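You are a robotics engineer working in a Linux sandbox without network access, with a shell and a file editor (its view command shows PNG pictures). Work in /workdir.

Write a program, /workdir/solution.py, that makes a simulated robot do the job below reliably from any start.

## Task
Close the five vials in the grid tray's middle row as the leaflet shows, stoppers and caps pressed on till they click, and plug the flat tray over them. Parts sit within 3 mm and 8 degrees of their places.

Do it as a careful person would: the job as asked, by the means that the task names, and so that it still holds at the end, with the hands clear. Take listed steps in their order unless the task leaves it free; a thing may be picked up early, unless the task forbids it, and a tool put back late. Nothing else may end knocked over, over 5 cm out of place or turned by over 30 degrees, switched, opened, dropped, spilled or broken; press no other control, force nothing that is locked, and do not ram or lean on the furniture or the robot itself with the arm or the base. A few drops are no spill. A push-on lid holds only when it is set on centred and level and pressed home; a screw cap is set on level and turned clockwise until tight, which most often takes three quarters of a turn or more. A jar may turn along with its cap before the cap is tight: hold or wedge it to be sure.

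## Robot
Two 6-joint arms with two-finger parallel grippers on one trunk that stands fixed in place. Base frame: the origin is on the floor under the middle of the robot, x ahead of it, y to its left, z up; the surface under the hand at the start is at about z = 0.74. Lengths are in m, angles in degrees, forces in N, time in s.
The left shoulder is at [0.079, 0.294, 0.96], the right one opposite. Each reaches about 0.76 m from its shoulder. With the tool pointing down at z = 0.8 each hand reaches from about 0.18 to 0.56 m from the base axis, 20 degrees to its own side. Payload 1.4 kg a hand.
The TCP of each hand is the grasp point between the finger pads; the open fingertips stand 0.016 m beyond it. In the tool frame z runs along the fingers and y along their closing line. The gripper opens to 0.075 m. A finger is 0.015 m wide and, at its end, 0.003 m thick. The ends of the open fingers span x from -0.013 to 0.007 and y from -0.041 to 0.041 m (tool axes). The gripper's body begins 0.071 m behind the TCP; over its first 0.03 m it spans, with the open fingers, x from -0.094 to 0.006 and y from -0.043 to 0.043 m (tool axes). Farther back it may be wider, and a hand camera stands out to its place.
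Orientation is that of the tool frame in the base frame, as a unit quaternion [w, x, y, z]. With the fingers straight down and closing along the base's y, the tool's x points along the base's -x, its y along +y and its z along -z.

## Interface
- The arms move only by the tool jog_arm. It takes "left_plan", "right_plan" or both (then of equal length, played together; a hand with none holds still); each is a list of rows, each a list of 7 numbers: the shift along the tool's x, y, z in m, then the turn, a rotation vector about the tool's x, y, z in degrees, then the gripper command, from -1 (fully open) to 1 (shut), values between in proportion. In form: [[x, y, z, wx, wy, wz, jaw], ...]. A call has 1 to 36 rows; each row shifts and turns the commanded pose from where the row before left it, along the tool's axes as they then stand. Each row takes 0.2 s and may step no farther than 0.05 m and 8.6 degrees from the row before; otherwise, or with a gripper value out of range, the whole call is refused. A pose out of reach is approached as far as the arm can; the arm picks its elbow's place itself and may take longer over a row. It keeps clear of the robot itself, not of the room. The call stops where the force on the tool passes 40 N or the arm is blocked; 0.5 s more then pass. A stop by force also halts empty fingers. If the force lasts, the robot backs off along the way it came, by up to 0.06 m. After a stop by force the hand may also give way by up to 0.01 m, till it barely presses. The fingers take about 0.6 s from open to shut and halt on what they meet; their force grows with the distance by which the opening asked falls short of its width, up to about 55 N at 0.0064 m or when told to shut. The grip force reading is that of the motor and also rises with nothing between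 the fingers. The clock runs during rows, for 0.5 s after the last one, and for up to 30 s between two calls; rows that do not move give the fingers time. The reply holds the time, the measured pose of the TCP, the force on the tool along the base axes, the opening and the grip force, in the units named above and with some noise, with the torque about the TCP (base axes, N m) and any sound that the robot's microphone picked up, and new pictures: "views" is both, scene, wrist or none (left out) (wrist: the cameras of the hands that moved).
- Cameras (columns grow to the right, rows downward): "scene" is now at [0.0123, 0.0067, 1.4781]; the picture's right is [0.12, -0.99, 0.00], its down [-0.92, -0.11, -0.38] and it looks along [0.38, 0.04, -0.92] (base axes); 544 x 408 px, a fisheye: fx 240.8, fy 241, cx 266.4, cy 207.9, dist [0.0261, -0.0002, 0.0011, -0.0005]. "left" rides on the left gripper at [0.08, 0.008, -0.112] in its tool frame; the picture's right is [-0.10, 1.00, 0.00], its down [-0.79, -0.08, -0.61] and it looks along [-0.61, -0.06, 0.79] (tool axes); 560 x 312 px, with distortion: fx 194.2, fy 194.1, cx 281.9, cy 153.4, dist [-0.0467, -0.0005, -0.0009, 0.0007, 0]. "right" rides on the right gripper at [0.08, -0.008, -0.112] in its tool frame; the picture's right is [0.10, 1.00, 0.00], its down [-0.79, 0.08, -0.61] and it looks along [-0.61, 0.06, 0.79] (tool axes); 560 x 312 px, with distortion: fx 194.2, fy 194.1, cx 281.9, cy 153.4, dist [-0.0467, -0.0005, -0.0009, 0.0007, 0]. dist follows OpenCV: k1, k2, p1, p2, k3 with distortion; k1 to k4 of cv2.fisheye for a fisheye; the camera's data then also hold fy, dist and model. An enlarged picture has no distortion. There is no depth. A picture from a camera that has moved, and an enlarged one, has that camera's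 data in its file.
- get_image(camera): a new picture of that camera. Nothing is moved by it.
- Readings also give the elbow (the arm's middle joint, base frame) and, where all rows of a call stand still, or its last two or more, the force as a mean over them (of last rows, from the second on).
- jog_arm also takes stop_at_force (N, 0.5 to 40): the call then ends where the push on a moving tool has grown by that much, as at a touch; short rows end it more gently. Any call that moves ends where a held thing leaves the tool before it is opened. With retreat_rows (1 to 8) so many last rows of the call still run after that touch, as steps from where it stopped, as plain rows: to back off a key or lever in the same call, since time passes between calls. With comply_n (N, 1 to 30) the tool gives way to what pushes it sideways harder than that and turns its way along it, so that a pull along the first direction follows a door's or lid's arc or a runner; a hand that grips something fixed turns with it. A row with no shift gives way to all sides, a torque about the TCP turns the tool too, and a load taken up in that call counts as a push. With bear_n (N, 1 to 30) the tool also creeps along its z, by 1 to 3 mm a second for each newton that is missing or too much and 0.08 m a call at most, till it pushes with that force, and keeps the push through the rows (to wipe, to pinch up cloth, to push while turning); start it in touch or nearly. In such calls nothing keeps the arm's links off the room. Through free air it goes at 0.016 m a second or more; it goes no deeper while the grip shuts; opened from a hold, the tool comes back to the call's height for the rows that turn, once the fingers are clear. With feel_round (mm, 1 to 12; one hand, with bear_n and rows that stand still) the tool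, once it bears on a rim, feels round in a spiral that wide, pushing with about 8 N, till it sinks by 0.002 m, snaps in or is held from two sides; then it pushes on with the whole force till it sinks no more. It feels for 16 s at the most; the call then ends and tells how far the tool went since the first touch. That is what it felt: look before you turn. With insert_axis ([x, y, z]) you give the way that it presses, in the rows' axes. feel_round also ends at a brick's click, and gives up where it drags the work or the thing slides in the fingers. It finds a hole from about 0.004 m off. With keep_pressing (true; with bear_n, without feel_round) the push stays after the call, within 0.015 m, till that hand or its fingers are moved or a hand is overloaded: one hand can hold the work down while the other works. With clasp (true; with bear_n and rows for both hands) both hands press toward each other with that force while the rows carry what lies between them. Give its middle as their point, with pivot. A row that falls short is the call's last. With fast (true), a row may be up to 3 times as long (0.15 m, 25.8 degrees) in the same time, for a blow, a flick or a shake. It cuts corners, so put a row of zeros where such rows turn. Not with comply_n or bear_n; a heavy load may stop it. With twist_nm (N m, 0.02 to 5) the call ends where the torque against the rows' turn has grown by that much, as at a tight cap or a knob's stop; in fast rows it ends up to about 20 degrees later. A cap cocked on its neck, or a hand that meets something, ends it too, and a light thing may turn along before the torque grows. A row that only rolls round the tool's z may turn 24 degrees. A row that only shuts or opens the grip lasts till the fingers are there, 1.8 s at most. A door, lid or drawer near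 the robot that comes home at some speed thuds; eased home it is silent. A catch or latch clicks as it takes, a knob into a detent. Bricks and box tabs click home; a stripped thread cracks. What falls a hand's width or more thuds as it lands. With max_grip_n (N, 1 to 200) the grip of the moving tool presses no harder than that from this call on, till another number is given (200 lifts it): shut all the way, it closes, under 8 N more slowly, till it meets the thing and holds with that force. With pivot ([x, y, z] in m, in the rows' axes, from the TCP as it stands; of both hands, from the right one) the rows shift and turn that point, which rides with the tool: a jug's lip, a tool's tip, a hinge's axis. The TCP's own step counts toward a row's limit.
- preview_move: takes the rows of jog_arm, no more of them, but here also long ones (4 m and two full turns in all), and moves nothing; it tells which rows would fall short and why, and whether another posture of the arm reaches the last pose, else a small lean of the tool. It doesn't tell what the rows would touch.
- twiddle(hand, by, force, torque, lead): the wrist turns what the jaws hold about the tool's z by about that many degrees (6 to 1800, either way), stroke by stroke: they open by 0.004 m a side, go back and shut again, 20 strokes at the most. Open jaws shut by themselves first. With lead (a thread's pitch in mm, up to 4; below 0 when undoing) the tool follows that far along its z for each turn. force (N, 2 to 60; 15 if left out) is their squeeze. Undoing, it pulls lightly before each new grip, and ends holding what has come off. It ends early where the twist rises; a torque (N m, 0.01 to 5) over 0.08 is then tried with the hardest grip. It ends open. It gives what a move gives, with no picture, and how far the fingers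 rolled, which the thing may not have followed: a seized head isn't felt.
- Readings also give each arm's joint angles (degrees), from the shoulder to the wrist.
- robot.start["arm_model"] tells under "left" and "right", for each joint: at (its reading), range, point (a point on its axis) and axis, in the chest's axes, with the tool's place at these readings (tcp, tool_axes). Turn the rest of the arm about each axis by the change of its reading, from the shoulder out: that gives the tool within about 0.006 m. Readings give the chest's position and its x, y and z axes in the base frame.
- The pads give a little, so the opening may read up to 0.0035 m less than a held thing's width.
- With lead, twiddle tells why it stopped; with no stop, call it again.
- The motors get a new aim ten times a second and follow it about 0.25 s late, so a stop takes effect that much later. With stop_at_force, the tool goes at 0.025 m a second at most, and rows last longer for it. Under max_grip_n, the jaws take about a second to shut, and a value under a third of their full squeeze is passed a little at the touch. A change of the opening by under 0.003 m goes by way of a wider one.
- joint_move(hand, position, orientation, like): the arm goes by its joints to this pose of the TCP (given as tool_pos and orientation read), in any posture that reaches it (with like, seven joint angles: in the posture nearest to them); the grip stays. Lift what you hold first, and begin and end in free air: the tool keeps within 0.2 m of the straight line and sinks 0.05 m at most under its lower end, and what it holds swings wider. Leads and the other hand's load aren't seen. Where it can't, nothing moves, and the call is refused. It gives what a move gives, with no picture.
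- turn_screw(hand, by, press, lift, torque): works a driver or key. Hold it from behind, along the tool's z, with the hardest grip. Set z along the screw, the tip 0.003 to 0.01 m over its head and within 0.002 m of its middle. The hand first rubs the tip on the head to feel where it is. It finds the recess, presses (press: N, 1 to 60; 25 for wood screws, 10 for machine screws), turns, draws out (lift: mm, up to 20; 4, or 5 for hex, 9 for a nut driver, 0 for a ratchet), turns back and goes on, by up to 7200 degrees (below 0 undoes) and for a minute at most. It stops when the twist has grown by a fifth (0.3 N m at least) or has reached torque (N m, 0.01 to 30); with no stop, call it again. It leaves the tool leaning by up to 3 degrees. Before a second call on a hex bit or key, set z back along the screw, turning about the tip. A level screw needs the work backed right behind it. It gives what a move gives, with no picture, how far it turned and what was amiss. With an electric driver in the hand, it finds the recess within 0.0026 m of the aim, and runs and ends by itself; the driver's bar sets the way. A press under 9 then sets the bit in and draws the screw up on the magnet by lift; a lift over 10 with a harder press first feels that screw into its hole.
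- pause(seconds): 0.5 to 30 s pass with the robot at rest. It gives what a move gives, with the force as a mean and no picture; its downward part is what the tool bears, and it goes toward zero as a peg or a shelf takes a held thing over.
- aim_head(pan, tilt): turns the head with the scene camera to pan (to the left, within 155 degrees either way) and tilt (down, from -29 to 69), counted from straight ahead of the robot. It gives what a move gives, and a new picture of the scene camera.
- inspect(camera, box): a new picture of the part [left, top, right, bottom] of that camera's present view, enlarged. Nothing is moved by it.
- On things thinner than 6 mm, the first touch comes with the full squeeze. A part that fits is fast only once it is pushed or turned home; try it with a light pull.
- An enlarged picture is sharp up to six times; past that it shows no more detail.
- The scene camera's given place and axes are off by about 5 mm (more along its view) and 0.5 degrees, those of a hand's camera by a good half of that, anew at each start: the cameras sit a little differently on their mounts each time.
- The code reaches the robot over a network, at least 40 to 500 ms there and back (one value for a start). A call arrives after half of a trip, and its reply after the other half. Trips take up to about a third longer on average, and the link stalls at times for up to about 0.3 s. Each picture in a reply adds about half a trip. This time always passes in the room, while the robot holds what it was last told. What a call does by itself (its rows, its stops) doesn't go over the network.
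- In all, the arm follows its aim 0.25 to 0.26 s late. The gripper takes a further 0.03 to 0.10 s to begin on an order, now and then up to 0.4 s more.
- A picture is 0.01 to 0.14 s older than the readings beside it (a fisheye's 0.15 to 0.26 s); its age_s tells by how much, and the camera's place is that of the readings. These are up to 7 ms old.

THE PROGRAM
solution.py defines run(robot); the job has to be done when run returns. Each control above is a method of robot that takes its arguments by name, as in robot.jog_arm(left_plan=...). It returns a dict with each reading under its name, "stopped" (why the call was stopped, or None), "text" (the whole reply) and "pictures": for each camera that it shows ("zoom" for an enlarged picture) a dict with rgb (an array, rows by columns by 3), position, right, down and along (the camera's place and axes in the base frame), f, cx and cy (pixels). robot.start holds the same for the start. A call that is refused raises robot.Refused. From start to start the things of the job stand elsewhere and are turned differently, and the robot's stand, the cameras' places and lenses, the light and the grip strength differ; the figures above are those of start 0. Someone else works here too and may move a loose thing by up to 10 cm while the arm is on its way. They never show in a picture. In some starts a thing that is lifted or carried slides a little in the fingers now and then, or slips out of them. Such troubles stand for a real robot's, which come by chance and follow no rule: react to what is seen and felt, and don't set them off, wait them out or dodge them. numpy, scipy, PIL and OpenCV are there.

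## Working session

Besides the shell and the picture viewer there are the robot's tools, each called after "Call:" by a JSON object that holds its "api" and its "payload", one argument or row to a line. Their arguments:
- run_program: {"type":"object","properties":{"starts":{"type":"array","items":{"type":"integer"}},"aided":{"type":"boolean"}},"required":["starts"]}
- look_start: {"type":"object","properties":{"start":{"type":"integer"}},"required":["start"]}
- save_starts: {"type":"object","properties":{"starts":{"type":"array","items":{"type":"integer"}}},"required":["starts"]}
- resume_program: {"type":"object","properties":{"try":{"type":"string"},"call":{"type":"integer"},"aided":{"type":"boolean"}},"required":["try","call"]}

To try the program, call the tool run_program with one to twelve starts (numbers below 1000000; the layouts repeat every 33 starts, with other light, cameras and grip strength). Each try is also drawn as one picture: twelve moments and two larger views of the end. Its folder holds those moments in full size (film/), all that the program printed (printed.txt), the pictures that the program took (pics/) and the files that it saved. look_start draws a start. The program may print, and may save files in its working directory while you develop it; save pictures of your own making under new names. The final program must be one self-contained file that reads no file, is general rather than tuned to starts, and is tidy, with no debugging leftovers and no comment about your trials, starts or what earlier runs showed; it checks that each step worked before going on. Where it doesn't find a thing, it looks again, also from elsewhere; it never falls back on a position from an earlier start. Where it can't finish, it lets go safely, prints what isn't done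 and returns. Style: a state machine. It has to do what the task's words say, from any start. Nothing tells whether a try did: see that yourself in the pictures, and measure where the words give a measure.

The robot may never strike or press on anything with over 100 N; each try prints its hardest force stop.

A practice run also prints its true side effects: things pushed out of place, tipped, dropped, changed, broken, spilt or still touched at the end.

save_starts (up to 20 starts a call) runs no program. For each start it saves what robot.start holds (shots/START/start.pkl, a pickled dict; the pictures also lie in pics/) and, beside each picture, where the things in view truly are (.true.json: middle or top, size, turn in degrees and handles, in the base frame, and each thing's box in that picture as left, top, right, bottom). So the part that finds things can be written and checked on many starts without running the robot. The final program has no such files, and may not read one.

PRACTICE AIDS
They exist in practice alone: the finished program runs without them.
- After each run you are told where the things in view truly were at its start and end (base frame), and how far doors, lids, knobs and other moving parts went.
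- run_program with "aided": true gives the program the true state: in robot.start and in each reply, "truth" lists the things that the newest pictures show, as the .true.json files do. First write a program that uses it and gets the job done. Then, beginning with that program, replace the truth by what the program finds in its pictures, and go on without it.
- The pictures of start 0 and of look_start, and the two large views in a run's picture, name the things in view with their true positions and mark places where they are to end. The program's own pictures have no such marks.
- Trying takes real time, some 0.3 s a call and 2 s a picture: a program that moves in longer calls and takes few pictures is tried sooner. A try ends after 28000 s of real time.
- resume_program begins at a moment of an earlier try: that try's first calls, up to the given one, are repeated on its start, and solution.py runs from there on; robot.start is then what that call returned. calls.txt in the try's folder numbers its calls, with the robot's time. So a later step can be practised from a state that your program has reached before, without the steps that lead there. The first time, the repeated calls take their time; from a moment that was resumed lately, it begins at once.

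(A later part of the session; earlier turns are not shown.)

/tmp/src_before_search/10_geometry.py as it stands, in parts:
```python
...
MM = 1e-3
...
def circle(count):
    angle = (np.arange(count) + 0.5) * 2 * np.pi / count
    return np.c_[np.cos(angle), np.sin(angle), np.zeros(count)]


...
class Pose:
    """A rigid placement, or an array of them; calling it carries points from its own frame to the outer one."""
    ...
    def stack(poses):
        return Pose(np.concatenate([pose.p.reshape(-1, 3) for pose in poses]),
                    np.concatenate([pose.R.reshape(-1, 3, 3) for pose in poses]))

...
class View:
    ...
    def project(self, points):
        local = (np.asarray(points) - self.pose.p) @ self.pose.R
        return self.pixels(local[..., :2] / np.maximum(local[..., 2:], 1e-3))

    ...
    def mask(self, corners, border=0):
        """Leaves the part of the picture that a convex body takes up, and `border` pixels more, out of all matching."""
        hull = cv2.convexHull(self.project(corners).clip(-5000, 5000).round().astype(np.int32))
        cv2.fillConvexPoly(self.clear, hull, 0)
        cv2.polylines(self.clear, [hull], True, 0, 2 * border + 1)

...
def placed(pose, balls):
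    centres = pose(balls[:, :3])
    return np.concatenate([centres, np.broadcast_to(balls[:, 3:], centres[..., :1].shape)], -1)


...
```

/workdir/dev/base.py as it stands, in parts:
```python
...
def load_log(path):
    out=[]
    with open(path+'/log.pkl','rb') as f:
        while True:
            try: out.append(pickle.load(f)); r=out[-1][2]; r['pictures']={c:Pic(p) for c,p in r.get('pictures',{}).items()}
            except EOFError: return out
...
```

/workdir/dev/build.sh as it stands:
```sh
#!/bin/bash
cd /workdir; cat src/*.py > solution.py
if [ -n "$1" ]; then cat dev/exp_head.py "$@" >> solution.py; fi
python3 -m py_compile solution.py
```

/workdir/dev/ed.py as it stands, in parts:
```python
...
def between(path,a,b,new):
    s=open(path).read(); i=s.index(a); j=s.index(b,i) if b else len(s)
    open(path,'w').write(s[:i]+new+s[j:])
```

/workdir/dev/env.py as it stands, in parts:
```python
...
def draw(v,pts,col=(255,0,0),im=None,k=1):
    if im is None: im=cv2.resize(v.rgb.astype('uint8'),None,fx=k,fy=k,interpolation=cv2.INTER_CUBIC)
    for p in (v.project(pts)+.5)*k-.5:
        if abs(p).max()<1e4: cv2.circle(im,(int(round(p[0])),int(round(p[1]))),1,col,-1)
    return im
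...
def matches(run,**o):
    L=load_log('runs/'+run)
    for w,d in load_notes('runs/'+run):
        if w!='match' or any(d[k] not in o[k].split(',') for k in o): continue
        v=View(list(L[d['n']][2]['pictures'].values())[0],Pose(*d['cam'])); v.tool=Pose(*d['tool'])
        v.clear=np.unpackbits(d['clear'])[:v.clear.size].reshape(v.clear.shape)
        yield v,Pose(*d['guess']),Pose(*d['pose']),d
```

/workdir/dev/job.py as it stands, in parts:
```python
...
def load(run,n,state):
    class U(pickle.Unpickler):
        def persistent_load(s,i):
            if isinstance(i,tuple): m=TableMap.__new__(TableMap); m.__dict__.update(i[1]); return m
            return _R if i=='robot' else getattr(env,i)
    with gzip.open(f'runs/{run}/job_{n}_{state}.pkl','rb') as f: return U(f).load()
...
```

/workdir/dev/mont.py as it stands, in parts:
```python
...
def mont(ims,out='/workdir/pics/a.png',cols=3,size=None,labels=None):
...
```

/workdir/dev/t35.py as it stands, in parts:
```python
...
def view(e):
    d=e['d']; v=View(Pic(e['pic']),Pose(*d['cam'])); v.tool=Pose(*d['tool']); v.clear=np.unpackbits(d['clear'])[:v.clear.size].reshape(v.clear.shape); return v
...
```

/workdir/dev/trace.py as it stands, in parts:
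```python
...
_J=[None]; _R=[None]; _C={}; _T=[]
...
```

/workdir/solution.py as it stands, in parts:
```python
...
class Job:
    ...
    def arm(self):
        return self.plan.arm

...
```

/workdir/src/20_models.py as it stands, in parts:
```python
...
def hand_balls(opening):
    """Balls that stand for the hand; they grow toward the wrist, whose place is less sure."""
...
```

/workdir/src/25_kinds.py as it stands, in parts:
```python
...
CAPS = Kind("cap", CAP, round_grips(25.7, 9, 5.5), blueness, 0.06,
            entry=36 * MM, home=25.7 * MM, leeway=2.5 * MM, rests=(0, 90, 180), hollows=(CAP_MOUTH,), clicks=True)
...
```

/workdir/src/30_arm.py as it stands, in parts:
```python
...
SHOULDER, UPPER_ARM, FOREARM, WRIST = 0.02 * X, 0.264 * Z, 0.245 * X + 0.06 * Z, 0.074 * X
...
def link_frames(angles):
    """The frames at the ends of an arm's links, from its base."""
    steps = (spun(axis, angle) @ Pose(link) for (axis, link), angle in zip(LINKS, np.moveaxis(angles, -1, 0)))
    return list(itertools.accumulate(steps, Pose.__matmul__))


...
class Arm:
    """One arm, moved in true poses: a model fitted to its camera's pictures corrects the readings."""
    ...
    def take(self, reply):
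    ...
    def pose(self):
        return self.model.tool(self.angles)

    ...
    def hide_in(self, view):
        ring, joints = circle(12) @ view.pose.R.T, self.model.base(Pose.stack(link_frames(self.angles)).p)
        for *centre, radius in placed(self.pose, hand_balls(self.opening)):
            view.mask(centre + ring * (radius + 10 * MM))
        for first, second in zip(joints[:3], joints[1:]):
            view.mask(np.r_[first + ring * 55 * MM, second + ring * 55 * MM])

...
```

```bash
cd /workdir && cat src/60_job.py; cat dev/trace.py
```

```text
# ---------------------------------------------------------------- the job, as a state machine

State = Enum("State", "SURVEY CALIBRATE CHOOSE SEARCH PICK HAND_OVER SET_DOWN CARRY ALIGN INSERT TUG PRESS "
                      "CHECK RECOVER FINISH DONE")


class Job:
    """Each state is the method of its name, which returns the next state. A Trouble leads to RECOVER."""
    PATIENCE = 8
    # Where to try again, in mm, along the camera's line of sight and across it.
    TRIAL_OFFSETS = ((0, 0), (0, 0), (-1.1, 0), (1.1, 0), (0, 1.2), (0, -1.2), (-2.2, 0), (2.2, 0))

    def __init__(self, robot):
        self.robot, self.head, self.random = robot, Head(robot), np.random.default_rng(1)
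        self.arms = [Arm(robot, side) for side in ("left", "right")]
        self.stacks, self.covered = np.zeros(5, int), False
        self.scene, self.plan = None, NO_PLAN
        self.held = None              # the part's pose in the tool's frame
        self.tray = None              # the grid tray's pose, as last seen
        self.home = None              # the part's final pose in the grid tray's frame
        self.unchecked = False        # a part has been brought to its seat, and not yet looked at there
        self.attempts = self.troubles = self.regrips = 0

    def step(self, state):
        return getattr(self, state.name.lower())()

    def run(self, state=State.SURVEY):
        while state is not State.DONE:
            try:
                state = self.step(state)
            except Exception as trouble:
                print(f"{state.name.lower()}: {trouble}")
                self.troubles += 1
                state = State.RECOVER if self.troubles <= self.PATIENCE + 3 else State.FINISH

    @property
    def kind(self):
        return (*SMALL_PARTS, COVERS)[self.stacks.min()]

    @property
    def arm(self):
        return self.plan.arm

    @property
    def things(self):
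        return self.scene.things if self.scene else [Thing(TRUNK, Pose())]

    @property
    def planner(self):
        seats = [2] if self.kind is COVERS else np.flatnonzero(self.stacks == self.stacks.min())
        return Planner(self.scene, self.kind, seats, self.arms, self.troubles, self.regrips)

    @property
    def onward(self):
        """The state that takes the held part where the plan has it go."""
        return {ON_TABLE: State.SET_DOWN, IN_THE_AIR: State.HAND_OVER}.get(self.plan.place, State.CARRY)

    @property
    def blind(self):
        """Whether the hand that is to take a small part will not see it then."""
        tools, things = self.plan.part @ self.plan.grip.poses[None], self.scene.without(self.plan.part.p)
        return self.kind in SMALL_PARTS and is_hidden(self.arm, tools, tools(FINGER_TIP * Z), things).all()

    @property
    def true_grip(self):
        return self.plan.grip._replace(poses=self.held.inverse)

    @property
    def load(self):
        return placed(self.held, self.kind.shape.balls)

    @property
    def seat(self):
        return self.tray @ self.home

    @property
    def trial_offset(self):
        sight = spun(Z, bearing(self.seat.p - self.arm.pose(self.arm.mount.p)))
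        return sight(np.r_[self.TRIAL_OFFSETS[self.attempts], 0] * MM)

    def tool_over_seat(self, height):
        """The tool's pose that has the held part's foot at that height over the tray."""
        return self.seat @ self.held.inverse + Z * (height - self.kind.home)

    def around(self, arm):
        """All that may be in that arm's way."""
        return self.things + [other.body(other.pose, other.opening, self.load if self.holds(other) else NO_LOAD)
                              for other in self.arms if other is not arm]

    def holds(self, arm):
        return self.held is not None and arm is self.arm

    def adopt(self, plan):
        self.plan, self.tray = plan, self.scene.tray
        self.home = self.tray.inverse @ plan.target
        self.attempts, self.unchecked, plan.arm.snapped = 0, False, False

    def go_for(self, part):
        """Plans anew for a part that a hand's camera has made out."""
        part += Z * max(0, TABLE - part(self.kind.shape.points)[:, 2].min())
        self.scene.replace(self.kind.shape, part)
        self.adopt(self.planner.fetch([part]))
        self.park([arm for arm in self.arms if arm is not self.arm])
        return State.PICK

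    def park(self, arms=None):
        for arm in arms or sorted(self.arms, key=self.holds):
            if self.holds(arm):
                self.bring(parking_pose(arm, self.things, self.load))
            elif norm(arm.pose.p - arm.park.p) > 0.04:
                travel(arm, arm.park, self.around(arm))

    def bring(self, tool):
        travel(self.arm, tool, self.things, self.load, 20 * MM + 0.18 * self.kind.shape.size)
        self.check_grip()

    def check_grip(self):
        if self.arm.opening < 2 * MM:
            self.held = None
            raise Trouble(f"the {self.kind.name} has slipped out of the fingers")

    def sight_load(self):
        """Finds the part in the fingers. The cover is too large for the hand's camera; the head's picture is given back."""
        arm = self.arm
        self.check_grip()
        if self.kind in SMALL_PARTS:
            self.held = sight_held(arm, self.kind, self.held)
            return None
        view = self.head.look_at(arm.pose(self.held(COVER.centre)), 0.18)
        arm.hide_in(view)
        self.held = sight_held_cover(view, arm.pose, self.plan.grip.poses.inverse)
        view.hide(COVER, arm.pose @ self.held)
        return view

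    def tray_from_hand(self):
        """The grid tray's pose; a camera that is hardly above it is not asked."""
        low = self.arm.pose(self.arm.mount.p)[2] < self.tray.p[2] + 20 * MM
        return self.tray if low else sight_tray(self.arm.look(), self.tray)

    def sight_work(self):
        view = self.sight_load()
        self.tray = follow_tray(view, self.tray) if view else self.tray_from_hand()

    def release(self):
        self.scene.things.append(Thing(self.kind.shape, self.arm.pose @ self.held))
        self.held = None
        let_go(self.arm, self.kind, self.plan.grip)

    def leave_in_seat(self):
        self.attempts = 0
        self.release()
        return State.PRESS if self.kind.clicks and not self.arm.snapped else State.CHECK

    def try_again(self):
        self.arm.relax()
        self.attempts += 1
        return State.ALIGN

    def survey(self):
        self.park()
        self.scene = Scene(self.head.overview((0, 10, -10)[self.troubles % 3]), self.stacks)
        if self.kind is COVERS:
            self.head.register(self.scene.tray)
        return State.CHOOSE if all(arm.calibrated for arm in self.arms) else State.CALIBRATE

    def choose(self):
        if self.held is not None:
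            self.adopt(self.planner.put_away(self.arm, self.true_grip, self.troubles < 4))
            return self.onward
        if self.troubles > self.PATIENCE:
            return State.FINISH
        if not self.scene.loose(self.kind) or self.troubles == self.PATIENCE // 2:
            return State.SEARCH
        self.adopt(self.planner.fetch(self.scene.loose(self.kind)))
        return State.SEARCH if self.blind else State.PICK

    def search(self):
        """Looks for the next part with the hands' cameras, place by place."""
        for place in self.scene.hiding_places(self.kind):
            arm, other = sorted(self.arms, key=lambda each: norm(each.base - place))
            self.park([other])
            arm.asked_opening = FULLY_OPEN
            tools = arm.model.tool(lookouts(arm, place + circle(8) * 50 * MM, self.things, 45 * MM, self.random)[:6])
            if len(tools):
                travel(arm, tools[unit(tools(arm.mount.p) - place)[:, 2].argmax()], self.things, rest=4)
                part = look_for(arm, self.kind, place, self.scene)
                if part is not None:
                    return self.go_for(part)
        raise Trouble(f"the hands' cameras find no {self.kind.name}")

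    def calibrate(self):
        """Looks at the grid tray from postures that differ widely, and fits the arm's model to what is seen."""
        arm, tray = next(arm for arm in self.arms if not arm.calibrated), self.scene.tray
        arm.asked_opening = FULLY_OPEN
        arm.sightings, visited, mounted = [], [], False
        while len(arm.sightings) < 7 and len(visited) < 12:
            margin = 55 * MM if len(arm.sightings) < 3 else 35 * MM
            options = lookouts(arm, tray(HOLES), self.things, margin, self.random)
            novelty = norm(options[:, None] - visited).min(1) if visited else -norm(options - options.mean(0))
            visited.append(options[novelty.argmax()])
            travel(arm, arm.model.tool(visited[-1]), self.things, margin=margin, rest=5)
            mounted = mounted or arm.find_mount()
            match = find_tray(arm.look(), tray.p, 0.05, [0.05] * 3 + [0.1] * 3)
            if mounted and match:
                arm.learn(tray, match.pose)
        self.survey()
        if len(arm.sightings) < 5 or norm(self.scene.tray(SOCKETS) - tray(SOCKETS)).max() > 3 * MM:
            raise Trouble(f"the {arm.side} hand has too few views of the grid tray where it now is")
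        arm.calibrated = True
        return State.CHOOSE if arm is self.arms[-1] else State.CALIBRATE

    def pick(self):
        if self.regrips > 2 * self.PATIENCE:
            return State.FINISH
        part = approach(self.kind, self.plan, self.things, self.blind)
        others = self.scene.without(self.plan.part.p)
        if not is_alike(part, self.plan.part):
            self.scene.things, self.regrips = others, self.regrips + 1
            return self.go_for(part)
        self.held, self.scene.things = grasp(self.kind, self.plan, part, self.blind), others
        self.arm.nudge(Z * (35 if self.kind is COVERS else 20) * MM, rest=0)
        return self.onward

    def hand_over(self):
        """Holds the cover out, and lets go of it once the other hand has it."""
        giver, grip = self.arm, self.plan.grip
        self.bring(self.plan.target @ self.held.inverse)
        with suppress(Trouble):
            self.sight_load()
        giver.settle(self.plan.target @ self.held.inverse, 5 * MM, turn_within=2 * DEG)
        plan = self.planner.take_over(giver, self.true_grip)
        self.held = grasp(self.kind, plan, approach(self.kind, plan, self.around(plan.arm)))
        self.adopt(plan)
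        let_go(giver, self.kind, grip)
        travel(giver, giver.park, self.around(giver))
        self.regrips += 1
        return self.onward

    def carry(self):
        self.bring(self.tool_over_seat(HOVER))
        self.sight_work()
        if norm(self.seat.p - self.plan.target.p) > 15 * MM:
            raise Trouble("the grid tray has been moved")
        self.unchecked = True
        return State.ALIGN

    def align(self):
        arm, kind = self.arm, self.kind
        arm.slide(self.tool_over_seat(kind.entry + 9 * MM), rest=3)
        self.sight_work()
        if self.attempts == len(self.TRIAL_OFFSETS):
            raise Trouble(f"the {kind.name} does not go home")
        if norm(self.held.inverse.step_to(self.plan.grip.poses)[3:]) > 14 * DEG or not is_held(arm, self.plan.grip):
            raise Trouble(f"the {kind.name} has turned in the fingers")
        above = self.tool_over_seat(kind.entry + 6 * MM) + self.trial_offset
        arm.settle(above, np.array([0.8, 0.8, 2.5]) * MM, self.held.p, 7, min(1.2 * DEG, 1.2 * MM / kind.shape.size))
        self.sight_work()
        return State.INSERT

    def insert(self):
        """Sets the part in lightly. Only a cap that is seen to be on is then pressed while it is held."""
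        arm, kind = self.arm, self.kind
        goal = self.tool_over_seat(kind.home) + self.trial_offset
        lower(arm, goal, self.held.p, kind.entry - kind.home + MM, LIGHT_PUSH + 0.6 * self.attempts)
        if kind is COVERS:
            work_in(arm, goal, self.held.p)
        self.sight_work()
        part = self.seat.inverse @ arm.pose @ self.held
        inside = part(kind.feet)[:, 2].max() < kind.leeway and part.tilt < 7 * DEG
        if inside and kind is CAPS:
            lower(arm, arm.pose, self.held.p, np.inf, 14)
            return self.leave_in_seat() if arm.snapped else State.TUG
        return self.leave_in_seat() if inside or arm.snapped else self.try_again()

    def tug(self):
        """A cap that was not heard to click is lifted a little: if it is fast, vial and stopper come along."""
        arm = self.arm
        arm.relax()
        arm.settle(self.tool_over_seat(CAPS.entry + 7 * MM), MM, self.held.p)
        self.sight_work()
        if shows_stopper(arm.look(), arm.pose @ self.held, self.tray @ Pose(HOLES[self.plan.place])):
            return self.try_again()
        lower(arm, self.tool_over_seat(CAPS.home), self.held.p, 3 * MM, LIGHT_PUSH)
        return self.leave_in_seat() if norm(arm.pose(self.held.p) - self.seat.p) < 6 * MM else self.try_again()

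    def press(self):
        """Presses on the part's middle with the fingertips."""
        arm, kind = self.arm, self.kind
        arm.asked_opening = 4 * MM
        tip, top = FINGER_TIP * Z + finger_flare(0) * X, Z * kind.shape.height
        travel(arm, pressing_pose(arm, tip, self.seat(top + 20 * MM * Z), self.things), self.things, rest=3)
        if kind is not COVERS:
            self.tray = self.tray_from_hand()
        touching = arm.pose + (self.seat(top) - arm.pose(tip))
        arm.slide(touching + 10 * MM * Z)
        arm.settle(touching + 10 * MM * Z, np.array([1, 1, 3]) * MM, tip)
        self.attempts += 1
        lower(arm, touching, tip, 5 * MM, 6 + 4 * self.attempts)
        arm.relax()
        arm.nudge(10 * MM * Z, rest=0)
        arm.asked_opening = 40 * MM
        arm.nudge(20 * MM * Z, rest=2)
        return State.CHECK

    def distance_from_home(self):
        """How far the part that was let go lies from its place, or None if it is not to be seen there."""
        if self.kind is COVERS:
            self.park()
            view = self.head.look_over(self.tray)
            try:
                cover = sight_cover(view, self.seat, self.seat.p, Z, [2 * MM, 0.03, 2 * MM, 0.1, 0.01, 0.1])
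            except Trouble:
                return None
            view.hide(COVER, cover)
            self.tray = follow_tray(view, self.tray)
            return norm(cover(SOCKETS + SLAB.centre) - self.seat(SOCKETS + SLAB.centre)).max()
        for step in np.array([[0, 0, 0], [0, 0, 25], [-15, 0, 20]]) * MM:
            self.arm.nudge(step)
            self.tray = self.tray_from_hand()
            miss = sight_seated(self.arm, self.kind, self.seat)
            if miss is not None:
                return miss
        return None

    def check(self):
        """Counts the part once it has clicked or is seen to be home; what is seen to be off is pressed again first."""
        snapped, miss = self.arm.snapped, self.distance_from_home()
        home = miss is not None and miss < 3 * MM
        if miss is not None and not (home and snapped >= self.kind.clicks) and self.attempts < 3:
            return State.PRESS
        self.unchecked = False
        if not (snapped or home):
            raise Trouble(f"the {self.kind.name} is not in its seat")
        if self.kind is COVERS:
            self.covered = True
            return State.FINISH
        self.stacks[self.plan.place] += 1
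        self.troubles = self.regrips = 0
        return State.SURVEY

    def set_down(self):
        arm = self.arm
        self.bring(self.plan.target @ self.held.inverse + 40 * MM * Z)
        with suppress(Trouble):
            self.sight_load()
        self.bring(self.plan.target @ self.held.inverse + 20 * MM * Z)
        points = self.held(self.kind.shape.points)
        touching = arm.pose + Z * (TABLE - arm.pose(points)[:, 2].min())
        arm.settle(touching + 12 * MM * Z, 3 * MM)
        lower(arm, touching, np.zeros(3), 5 * MM, LIGHT_PUSH)
        part = arm.pose @ self.held
        self.release()
        self.regrips += 1
        return State.SURVEY if self.kind is COVERS or is_alike(part, Pose()) else self.go_for(part)

    def recover(self):
        """Takes the load off the hand and lifts it out of whatever it is in."""
        arm = self.arm
        if arm and arm.pose.p[2] < TABLE + 0.12:
            arm.relax()
            arm.nudge(30 * MM * Z)
        self.attempts = 0
        return State.CHECK if self.unchecked and self.held is None else State.SURVEY

    def finish(self):
        """Leaves the hands empty and clear, and tells what is not done."""
        with suppress(Exception):
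            while self.held is not None and self.regrips < 3 * self.PATIENCE:
                self.step(self.choose())
        with suppress(Exception):
            self.park()
        missing = [f"the {kind.name} of place {seat + 1}"
                   for seat, count in enumerate(self.stacks) for kind in SMALL_PARTS[count:]]
        print("The job is done." if self.covered else "Not fitted: " + ", ".join(missing + ["the cover"]))
        return State.DONE


def run(robot):
    Job(robot).run()
import time as _t
_J=[None]; _R=[None]; _C={}; _T=[]
def _truth(name,near):
    r=_R[0].last_truth or []
    c=[t for t in r if t['name'].endswith(name)]
    return min(c,key=lambda t:norm(np.array(t['centre'])-near),default=None)
_me=match_edges; _M=[]
def match_edges(view,image,outline,guess,*a,**k):
    m=_me(view,image,outline,guess,*a,**k); f=sys._getframe(1)
    _M.append((view,outline,guess,m,view.pose,np.packbits(view.clear))); _M[:]=[max(_M,key=lambda e:e[3].merit)]
    return m
def _sight(name):
    f=globals()[name]
    def g(*a,**k):
        _M.clear(); who=sys._getframe(1); r=None
        while who.f_code.co_name.upper() not in State.__members__ and who.f_back: who=who.f_back
        try: r=f(*a,**k); return r
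        finally:
            if _M:
                view,outline,guess,m,cam,clear=max(_M,key=lambda e:e[3].merit); _M.clear()
                guess=next(x for x in a if isinstance(x,Pose)); guess=a[0].pose@guess if name=='sight_held' else guess; d=guess.step_to(m.pose); t=''
                if name=='sight_cover' and (t:=_truth('cover tray',guess.p)): t=(m.pose(COVER.centre)-t['centre'])*1e3,t.get('tilt'),'%.1f'%wrap(bearing(m.pose.R[:,0])/DEG-t['yaw'],180)
                print(f'    #{_R[0].n} {name.split("_")[1]}',d[:3]*1e3,d[3:]/DEG,'tilt %.1f'%(m.pose.tilt/DEG),round(m.share,2),m.count,*(t or ()))
                tool=view.tool or Pose(); eye=m.pose.inverse(cam.p)
                _R[0].note('match',dict(n=_R[0].n,cam=(cam.p,cam.R),tool=(tool.p,tool.R),guess=(guess.p,guess.R),pose=(m.pose.p,m.pose.R),share=m.share,who=who.f_code.co_name,fn=name,kind=_J[0].kind.name,pts=m.pose(drawn(view,outline,m.pose)[0]),clear=clear,tray=_J[0].tray and (_J[0].tray.p,_J[0].tray.R)))
    globals()[name]=g
for _n in ('sight_tray','sight_resting','sight_held','sight_seated','sight_cover','follow_tray','fit_any_rest'): _sight(_n)
def _wrap(name):
    f=getattr(Job,name)
    def g(self,*a,**k):
        print(f'#{_R[0].n} t={max(x.reply["t"] for x in self.arms):.0f} {name.upper()} {self.kind.name} {self.stacks}',flush=True)
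        if name in ('survey','choose','pick','hand_over','align','recover','carry','set_down','press'): _save(self,f'job_{_R[0].n}_{name}.pkl')
        _C[name]=_C.get(name,0)+1
        try: r=f(self,*a,**k)
        except Exception as t:
            _T.append(f'#{_R[0].n} {name}: {t!r}'[:110].replace('Trouble',''))
            if not isinstance(t,Trouble): import traceback; traceback.print_exc(file=sys.stdout)
            raise
        if (name in ('choose','hand_over') and r is not State.SEARCH or r is State.PICK) and self.plan.arm:
            p=self.plan; print('   plan',p.arm.side,'seat',p.place,'cost %.1f'%p.cost,'part',p.part.p*1e3,'tilt %.0f'%(p.part.tilt/DEG),'slant %.0f'%(180-p.grip.poses.tilt/DEG),p.grip.poses.p*1e3,(p.arm.model.solve(p.part@p.grip.poses)/DEG).round(),(p.arm.model.solve(p.target@p.grip.poses)/DEG).round())
        if name=='survey': print('   seen',[len(self.scene.loose(k)) for k in (*SMALL_PARTS,COVERS)],'tray',self.scene.tray.p*1e3,'%.1f'%(bearing(self.scene.tray.R[:,0])/DEG))
        if name=='calibrate': A=[x for x in self.arms if x.calibrated][-1]; print('   errors',A.model.errors[:11]/DEG,A.model.errors[17:20]*1e3,'mount',(A.mount.p-A.given_mount.p)*1e3)
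        return r
    setattr(Job,name,g)
for _s in State:
    if _s is not State.DONE: _wrap(_s.name.lower())
_learn=Arm.learn
def _l(self,p,q):
    before=norm(q.p-p.p); f=self.pose.inverse@q; _learn(self,p,q); print('   learn %.1f %.1f'%(before*1e3,norm((self.pose@f).p-p.p)*1e3))
Arm.learn=_l
_lower=lower
def lower(arm,goal,point,*a,**k):
    target=goal(point)
    n=arm.drive; out=[]; R0=arm.pose; F=spun(Z,bearing(target-arm.pose(arm.mount.p))).R
    def nn(legs,*a,**k):
        tag='W' if len(legs)>1 else 'P' if norm(arm.aim.step_to(legs[0][0])[3:5])>1e-6 else ''
        n(legs,*a,**k); d=(arm.pose(point)-target)@F*1e3; out.append(tag+'(%.1f %.1f %.1f|%.0f%s)'%(*d,arm.force[2],' '+arm.reply['heard'] if 'heard' in arm.reply else ''))
    arm.drive=nn
    try: return _lower(arm,goal,point,*a,**k)
    finally: del arm.drive; print('    lower',*out,'turn %.1f'%(norm(R0.step_to(arm.pose)[3:])/DEG),'w %.1f'%(arm.opening*1e3))
_SING={n:v for n,v in list(globals().items()) if isinstance(v,(Kind,Shape))}
def _save(job,path):
    import gzip
    class P(pickle.Pickler):
        def persistent_id(s,o):
            if o is _R[0]: return 'robot'
            if isinstance(o,TableMap): return ('map',{k:(v.astype('uint8') if k=='rgb' else v) for k,v in o.__dict__.items() if k in ('size','focal','centre','model','dist','pose','top','tool')})
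            if isinstance(o,(Kind,Shape)): return next((n for n,v in _SING.items() if v is o),None)
            if isinstance(o,type) and globals().get(o.__name__) is o: return o.__name__
    with gzip.open(path,'wb',1) as f: P(f).dump(job)
def _load(path):
    import gzip
    class U(pickle.Unpickler):
        def persistent_load(s,i):
            if isinstance(i,tuple): m=TableMap.__new__(TableMap); m.__dict__.update(i[1]); return m
            return _R[0] if i=='robot' else globals()[i]
    with gzip.open(path,'rb') as f: return U(f).load()
def setup(job): return State.SURVEY
RESUME=None
def run(robot):
    _R[0]=robot=Rec(robot)
    if RESUME:
        import glob; run_,n,name=RESUME; _J[0]=_load(f'/workdir/runs/{run_}/job_{n}_{name}.pkl'); setup(_J[0]); st=State[name.upper()]
    else: _J[0]=Job(robot); st=setup(_J[0])
    _J[0].run(st); print(' '*3000+'\nEND',_J[0].stacks,_J[0].covered,{k:v for k,v in _C.items() if k in ('pick','hand_over','insert','press','set_down','search')},*_T[:8],sep='; ')
```

```bash
cd /workdir/dev && cat env.py job.py ed.py show.py smoke.py exp_head.py; sed -n 1,200p base.py | grep -n "class Rec" -A32
```

```text
import sys,glob; sys.path.insert(0,'/workdir/dev')
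import os; os.chdir("/workdir"); os.path.exists("pics/a.png") and os.remove("pics/a.png")
from base import load_log,quat_R
from mont import mont
from plot import plot
for _f in sorted(glob.glob('/workdir/src/*.py')): exec(compile(open(_f).read(),_f,'exec'))
np.set_printoptions(suppress=True,precision=int(os.environ.get("P",1)),linewidth=200)
def draw(v,pts,col=(255,0,0),im=None,k=1):
    if im is None: im=cv2.resize(v.rgb.astype('uint8'),None,fx=k,fy=k,interpolation=cv2.INTER_CUBIC)
    for p in (v.project(pts)+.5)*k-.5:
        if abs(p).max()<1e4: cv2.circle(im,(int(round(p[0])),int(round(p[1]))),1,col,-1)
    return im
def extra(r):
    return [l for l in r['text'].split('\n') if not l.startswith(('t:','left_','right_','chest','head pan')) and 'allow a turn' not in l and 'times; it has' not in l]
from base import load_notes
def matches(run,**o):
    L=load_log('runs/'+run)
    for w,d in load_notes('runs/'+run):
        if w!='match' or any(d[k] not in o[k].split(',') for k in o): continue
        v=View(list(L[d['n']][2]['pictures'].values())[0],Pose(*d['cam'])); v.tool=Pose(*d['tool'])
        v.clear=np.unpackbits(d['clear'])[:v.clear.size].reshape(v.clear.shape)
        yield v,Pose(*d['guess']),Pose(*d['pose']),d
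"""load(run,n,state): a pickled job, with the current src"""
from env import *
import env,gzip,pickle
class _R: pass
def load(run,n,state):
    class U(pickle.Unpickler):
        def persistent_load(s,i):
            if isinstance(i,tuple): m=TableMap.__new__(TableMap); m.__dict__.update(i[1]); return m
            return _R if i=='robot' else getattr(env,i)
    with gzip.open(f'runs/{run}/job_{n}_{state}.pkl','rb') as f: return U(f).load()
def name(shape): return next((n for n,v in vars(env).items() if v is shape),'clutter')
def sub(path,*pairs):
    s=open(path).read()
    for a,b in zip(pairs[::2],pairs[1::2]):
        assert s.count(a)==1,(s.count(a),a)
        s=s.replace(a,b)
    open(path,'w').write(s)
def between(path,a,b,new):
    s=open(path).read(); i=s.index(a); j=s.index(b,i) if b else len(s)
    open(path,'w').write(s[:i]+new+s[j:])
"""show.py RUN filter(s): montage of logged matches. filters: kind=,who=,fn=,n=a-b ; cols=,size=,max="""
from env import *
from base import load_notes
run=sys.argv[1]; o=dict(a.split('=') for a in sys.argv[2:]); L=load_log('runs/'+run); ims=[];lab=[]
for w,d in load_notes('runs/'+run):
    if w!='match' or any(d[k] not in o[k].split(',') for k in ('kind','who','fn') if k in o): continue
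    if 'n' in o and not any(int(r.split('-')[0])<=d['n']<=int(r.split('-')[-1]) for r in o['n'].split(',')): continue
    v=View(list(L[d['n']][2]['pictures'].values())[0],Pose(*d['cam'])); im=v.rgb.astype('uint8')
    v.clear=np.unpackbits(d['clear'])[:v.clear.size].reshape(v.clear.shape); ok=v.shows(v.project(d['pts']))
    if 'raw' not in o: draw(v,d['pts'][ok],(255,0,0),im); draw(v,d['pts'][~ok],(255,255,0),im)
    ims.append(im); lab.append(f"{d['n']} {d['who']} {d['share']:.2f}")
m=int(o.get('max',16)); mont(ims[:m],cols=int(o.get('cols',4)),size=int(o.get('size',480)),labels=lab)
"""replays a logged run's replies into the built solution till the calls differ"""
import runpy,sys,os,tempfile,numpy as np
sys.path.insert(0,'/workdir/dev')
from base import load_log
L=load_log('/workdir/runs/'+(sys.argv[1] if len(sys.argv)>1 else '016_start4')); N=int(sys.argv[2]) if len(sys.argv)>2 else 60
os.chdir(tempfile.mkdtemp())
class Stop(BaseException): pass
class R:
    start=L[0][2]; i=0
    class Refused(Exception): pass
    def __getattr__(s,n):
        def f(**k):
            s.i+=1
            while s.i<len(L) and L[s.i][0]!=n: s.i+=1
            if s.i>=min(N,len(L)): raise Stop
            r=dict(L[s.i][2]); r['pictures']={c:{**p,'rgb':p['rgb']} for c,p in r['pictures'].items()}; return r
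        return f
g=runpy.run_path('/workdir/solution.py')
try: g['run'](R())
except Stop: print('smoke ok')
G=g['run'].__globals__
if '_load' in G:
    import glob; j=G['_load'](sorted(glob.glob('job_*'),key=os.path.getmtime)[-1]); print(j.arms[0].give(np.zeros(3),np.array([0,0,-1.5]))*1e3, os.popen('du -sh .').read())


import sys, pickle; sys.path.insert(0,'/workdir/dev')
from base import Rec
np.set_printoptions(suppress=True,precision=1,linewidth=200)
61:class Rec:
62-    """records every call and reply"""
63-    def __init__(s,robot):
64-        s.r=robot; s.start=robot.start; s.Refused=robot.Refused; s.f=open('log.pkl','wb'); s.g=open('notes.pkl','wb'); pickle.dump(('start',{},robot.start),s.f); s.n=0; s.last_truth=None
65-    def note(s,what,d): pickle.dump((what,d),s.g); s.g.flush()
66-    def __getattr__(s,n):
67-        def f(**k):
68-            t=time.time(); s.n+=1; r=getattr(s.r,n)(**k); r['wall']=time.time()-t
69-            if r.get('truth'): s.last_truth=r['truth']
70-            if r.get('heard') and r['heard']!='snap' or r.get('stopped'): print(f'    #{s.n} !!',r.get('heard'),r.get('stopped'))
71-            q=dict(r); q['pictures']={c:{**p,'rgb':cv2.imencode('.jpg',np.ascontiguousarray(p['rgb']),[cv2.IMWRITE_JPEG_QUALITY,98,cv2.IMWRITE_JPEG_SAMPLING_FACTOR,cv2.IMWRITE_JPEG_SAMPLING_FACTOR_444])[1]} for c,p in r.get('pictures',{}).items()}
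72-            pickle.dump((n,k,q),s.f); s.f.flush(); return r
73-        return f
74-class Pic(dict):
75-    def __getitem__(s,k):
76-        v=dict.__getitem__(s,k)
77-        return cv2.imdecode(v,1) if k=='rgb' and v.ndim<3 else v
78-def load_notes(path):
79-    out=[]
80-    with open(path+'/notes.pkl','rb') as f:
81-        while True:
82-            try: out.append(pickle.load(f))
83-            except EOFError: return out
84-def load_log(path):
85-    out=[]
86-    with open(path+'/log.pkl','rb') as f:
87-        while True:
88-            try: out.append(pickle.load(f)); r=out[-1][2]; r['pictures']={c:Pic(p) for c,p in r.get('pictures',{}).items()}
89-            except EOFError: return out
90-def zoom_box(c,P,radius):
91-    """box of camera c whose enlargement is a square window about P"""
92-    A=np.array([c['right'],c['down'],c['along']]); d=A@(np.array(P)-c['position']); m=d[:2]/d[2]; h=radius/d[2]
93-    return window_box(c,m,h)
```

```bash
cd /workdir/dev && export OMP_NUM_THREADS=1 OPENBLAS_NUM_THREADS=1 && cat > t44.py <<'EOF'
from job import *
ims=[];lab=[]
for run in ['029_start3','029_start0','029_start10','029_start14','029_start16','029_start2']:
    js=sorted(glob.glob(f'runs/{run}/job_*_align.pkl'),key=lambda f:int(f.split('_')[-2]))
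    j=load(run,js[-1].split('_')[-2],'align'); L=load_log('runs/'+run)
    M=[m for m in matches(run,fn='sight_cover',who='align,insert')]
    v,g,p,d=M[-1] if run!='029_start3' else [m for m in M if m[3]['n']==962][0]
    r=[L[i][2] for i in range(d['n']) if 'left_tool_pos' in L[i][2]][-1]
    j.arm.take(r); v.clear[:]=1; j.arm.hide_in(v)
    im=v.rgb.astype('uint8').copy(); c,_=cv2.findContours(1-v.clear,cv2.RETR_LIST,cv2.CHAIN_APPROX_NONE); cv2.drawContours(im,c,-1,(255,255,0),1)
    draw(v,j.arm.model.base(Pose.stack(link_frames(j.arm.angles)).p),(255,0,0),im)
    for q in v.project(j.arm.model.base(Pose.stack(link_frames(j.arm.angles)).p)): cv2.circle(im,tuple(int(x) for x in q),5,(255,0,0),1)
    ims.append(im); lab.append(run)
mont(ims,cols=3,size=544,labels=lab)
EOF
python3 t44.py
```

```text
Traceback (most recent call last):
  File "/workdir/dev/t44.py", line 7, in <module>
    v,g,p,d=M[-1] if run!='029_start3' else [m for m in M if m[3]['n']==962][0]
                                            ~~~~~~~~~~~~~~~~~~~~~~~~~~~~~~~~^^^
IndexError: list index out of range
```

View /workdir/pics/a.png

```text
The path /workdir/pics/a.png does not exist. Please provide a valid path.
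```

```bash
cd /workdir/dev && export OMP_NUM_THREADS=1 OPENBLAS_NUM_THREADS=1 && sed -i "s/who='align,insert'/who='align,insert,carry'/" t44.py && python3 t44.py
```

```text
(no output)
```

View /workdir/pics/a.png

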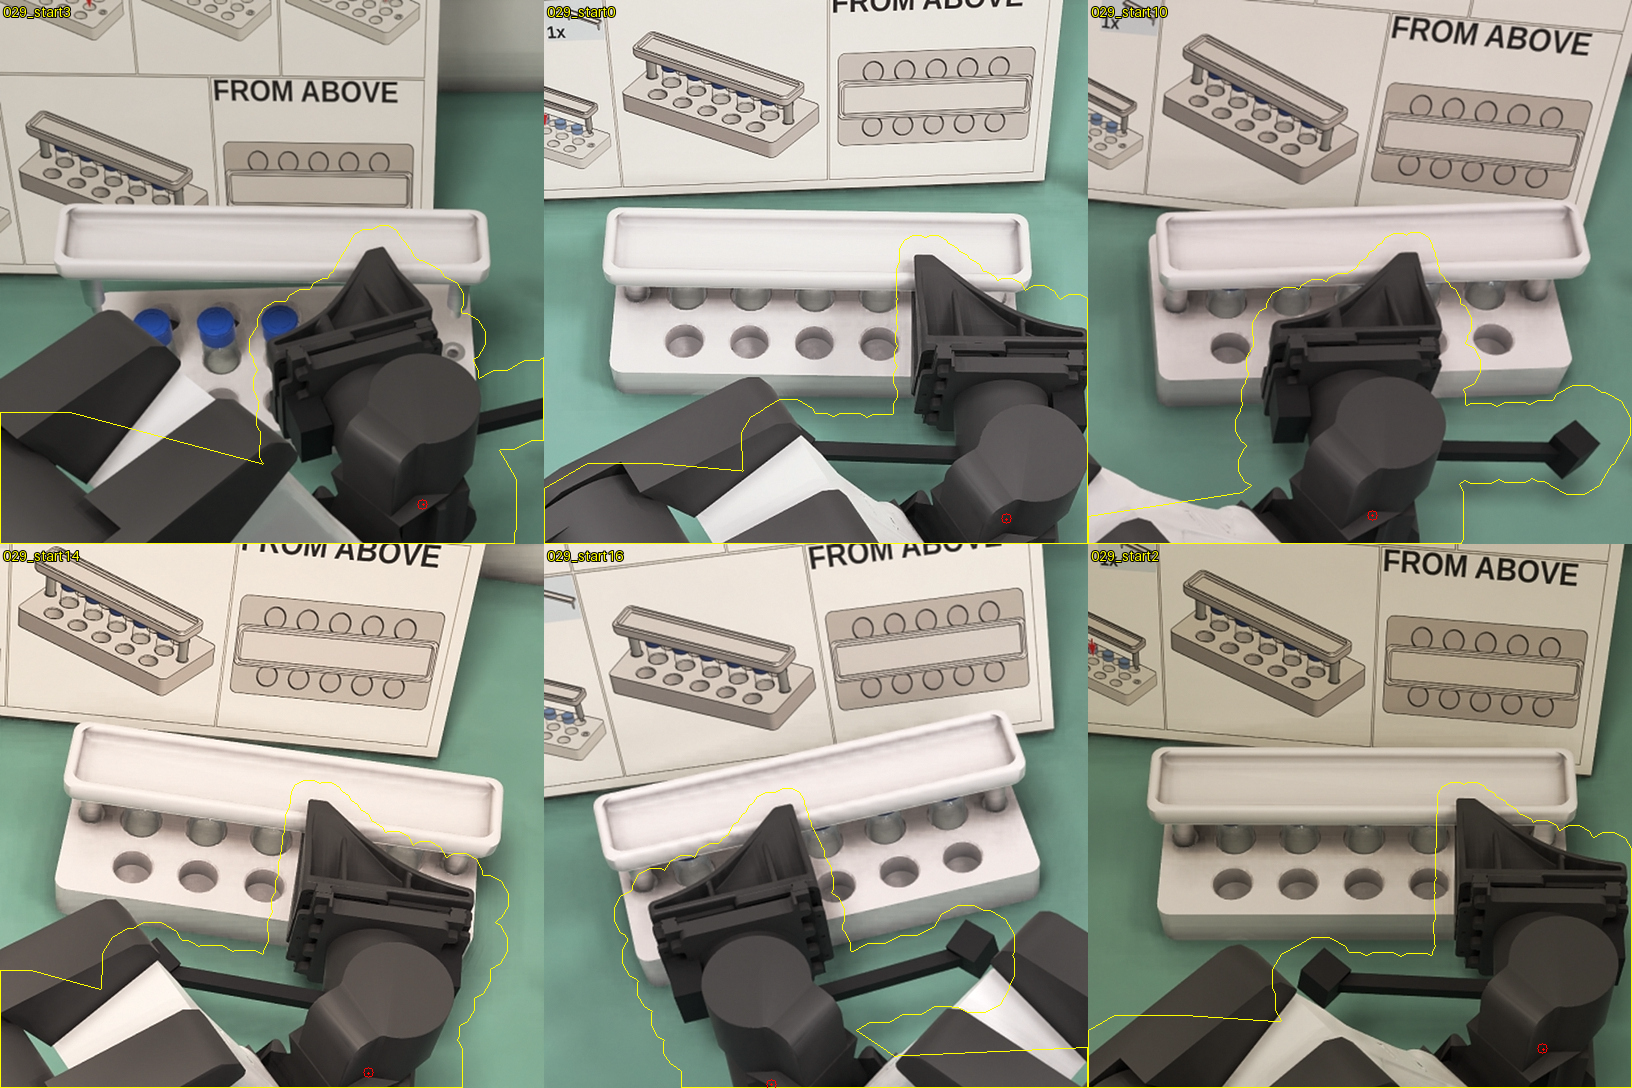

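```bash
cd /workdir/dev && export OMP_NUM_THREADS=1 OPENBLAS_NUM_THREADS=1 && python3 - <<'EOF'
from ed import *
between('../src/30_arm.py','    def hide_in(self, view):','    def as_view','''    def hide_in(self, view):
        ring, frames = circle(12) @ view.pose.R.T, self.model.base @ Pose.stack(link_frames(self.angles))
        for *centre, radius in placed(self.pose, hand_balls(self.opening)):
            view.mask(centre + ring * (radius + 10 * MM))
        for link in (frames.p[:2], [*frames.p[1:3], frames[2](-FOREARM * X)], frames.p[2:4]):
            view.mask(np.concatenate([corner + ring * 60 * MM for corner in link]))

''')
EOF
python3 t44.py
```

```text
(no output)
```

View /workdir/pics/a.png

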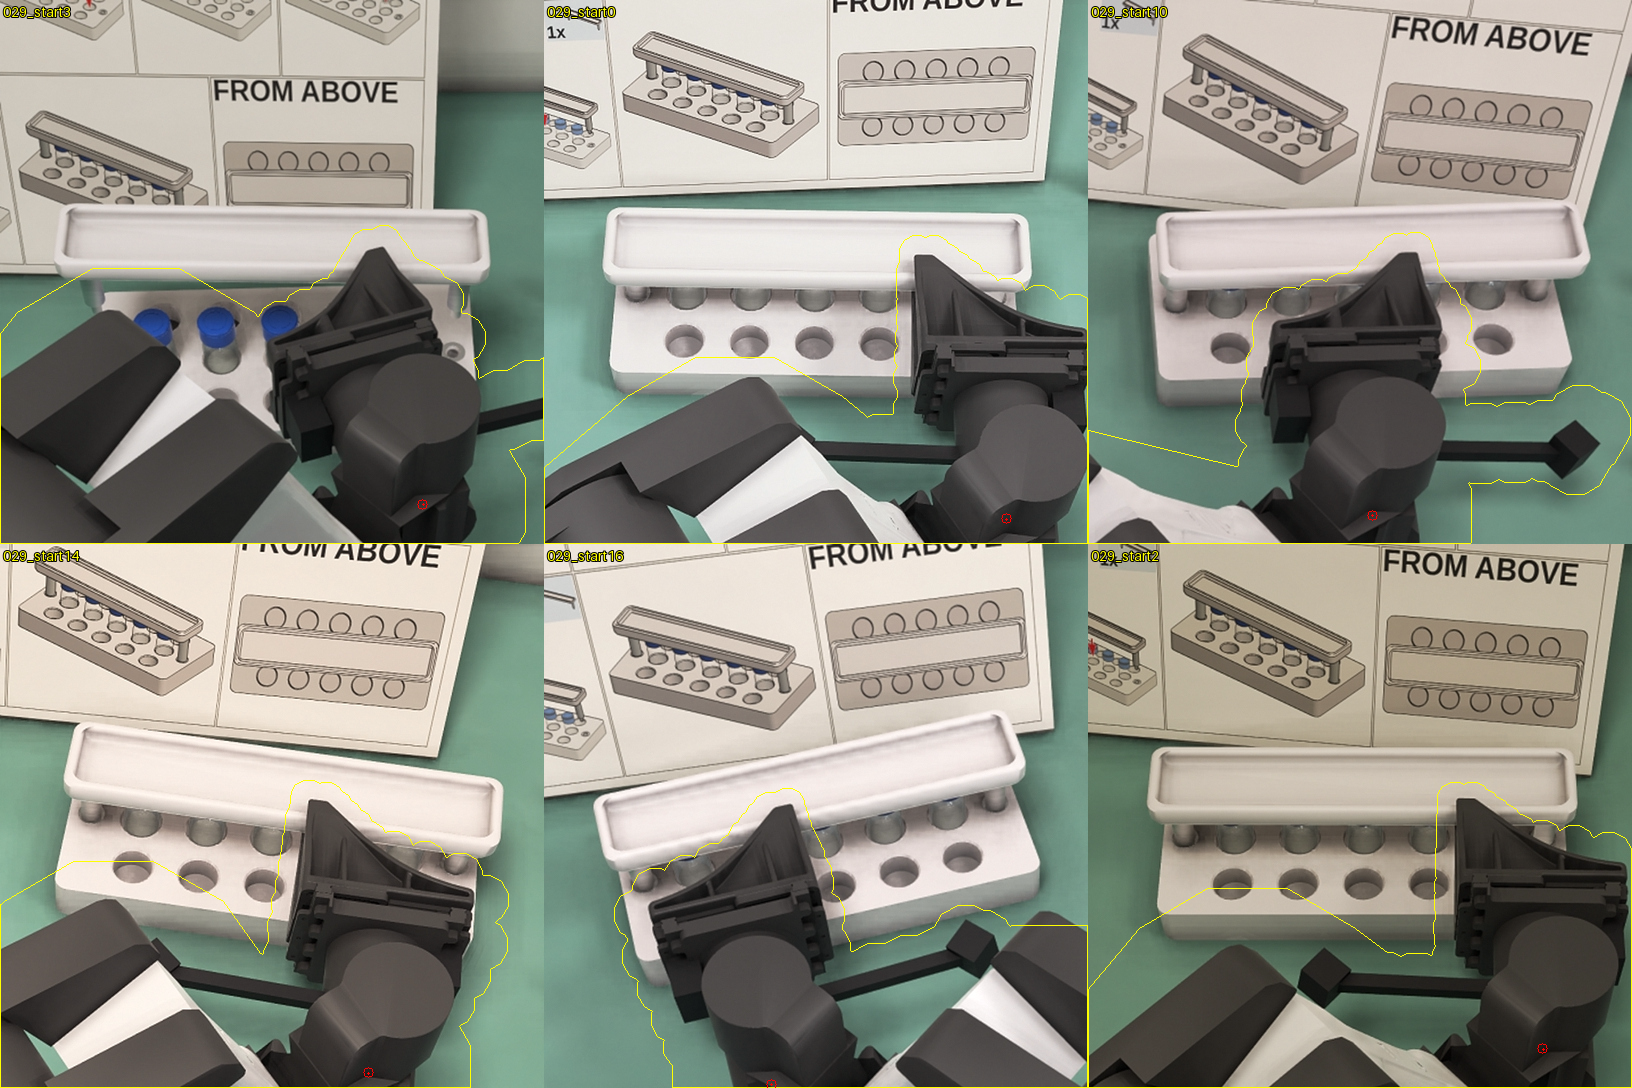

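```bash
cd /workdir && export OMP_NUM_THREADS=1 OPENBLAS_NUM_THREADS=1 && sed -i 's/corner + ring \* 60 \* MM/corner + ring * 56 * MM/' src/30_arm.py && cat > dev/f1.py <<'EOF'
# dev: the click of the caps of seat 1 is not heard
_take=Arm.take
def _tk(self,reply):
    j=_J[0]
    if j and j.kind is CAPS and j.plan.place==1 and reply.get('heard')=='snap':
        print('    (snap ignored)'); reply={k:v for k,v in reply.items() if k!='heard'}
    _take(self,reply)
Arm.take=_tk
EOF
dev/build.sh dev/trace.py dev/f1.py && python3 dev/smoke.py 024_start6 30 | tail -8; nproc; df -h /workdir | tail -1; du -sh runs
```

```text
   learn 6.1 0.4
   learn 4.9 2.6
   learn 2.4 0.9
   learn 3.7 2.0
   learn 0.6 0.3
smoke ok
[ 1.  -0.1 -1.8 -4.6 -1.6  0. ] 4.0M	.

1
/dev/vda        252G   13G   69G  16% /
11G	runs
```

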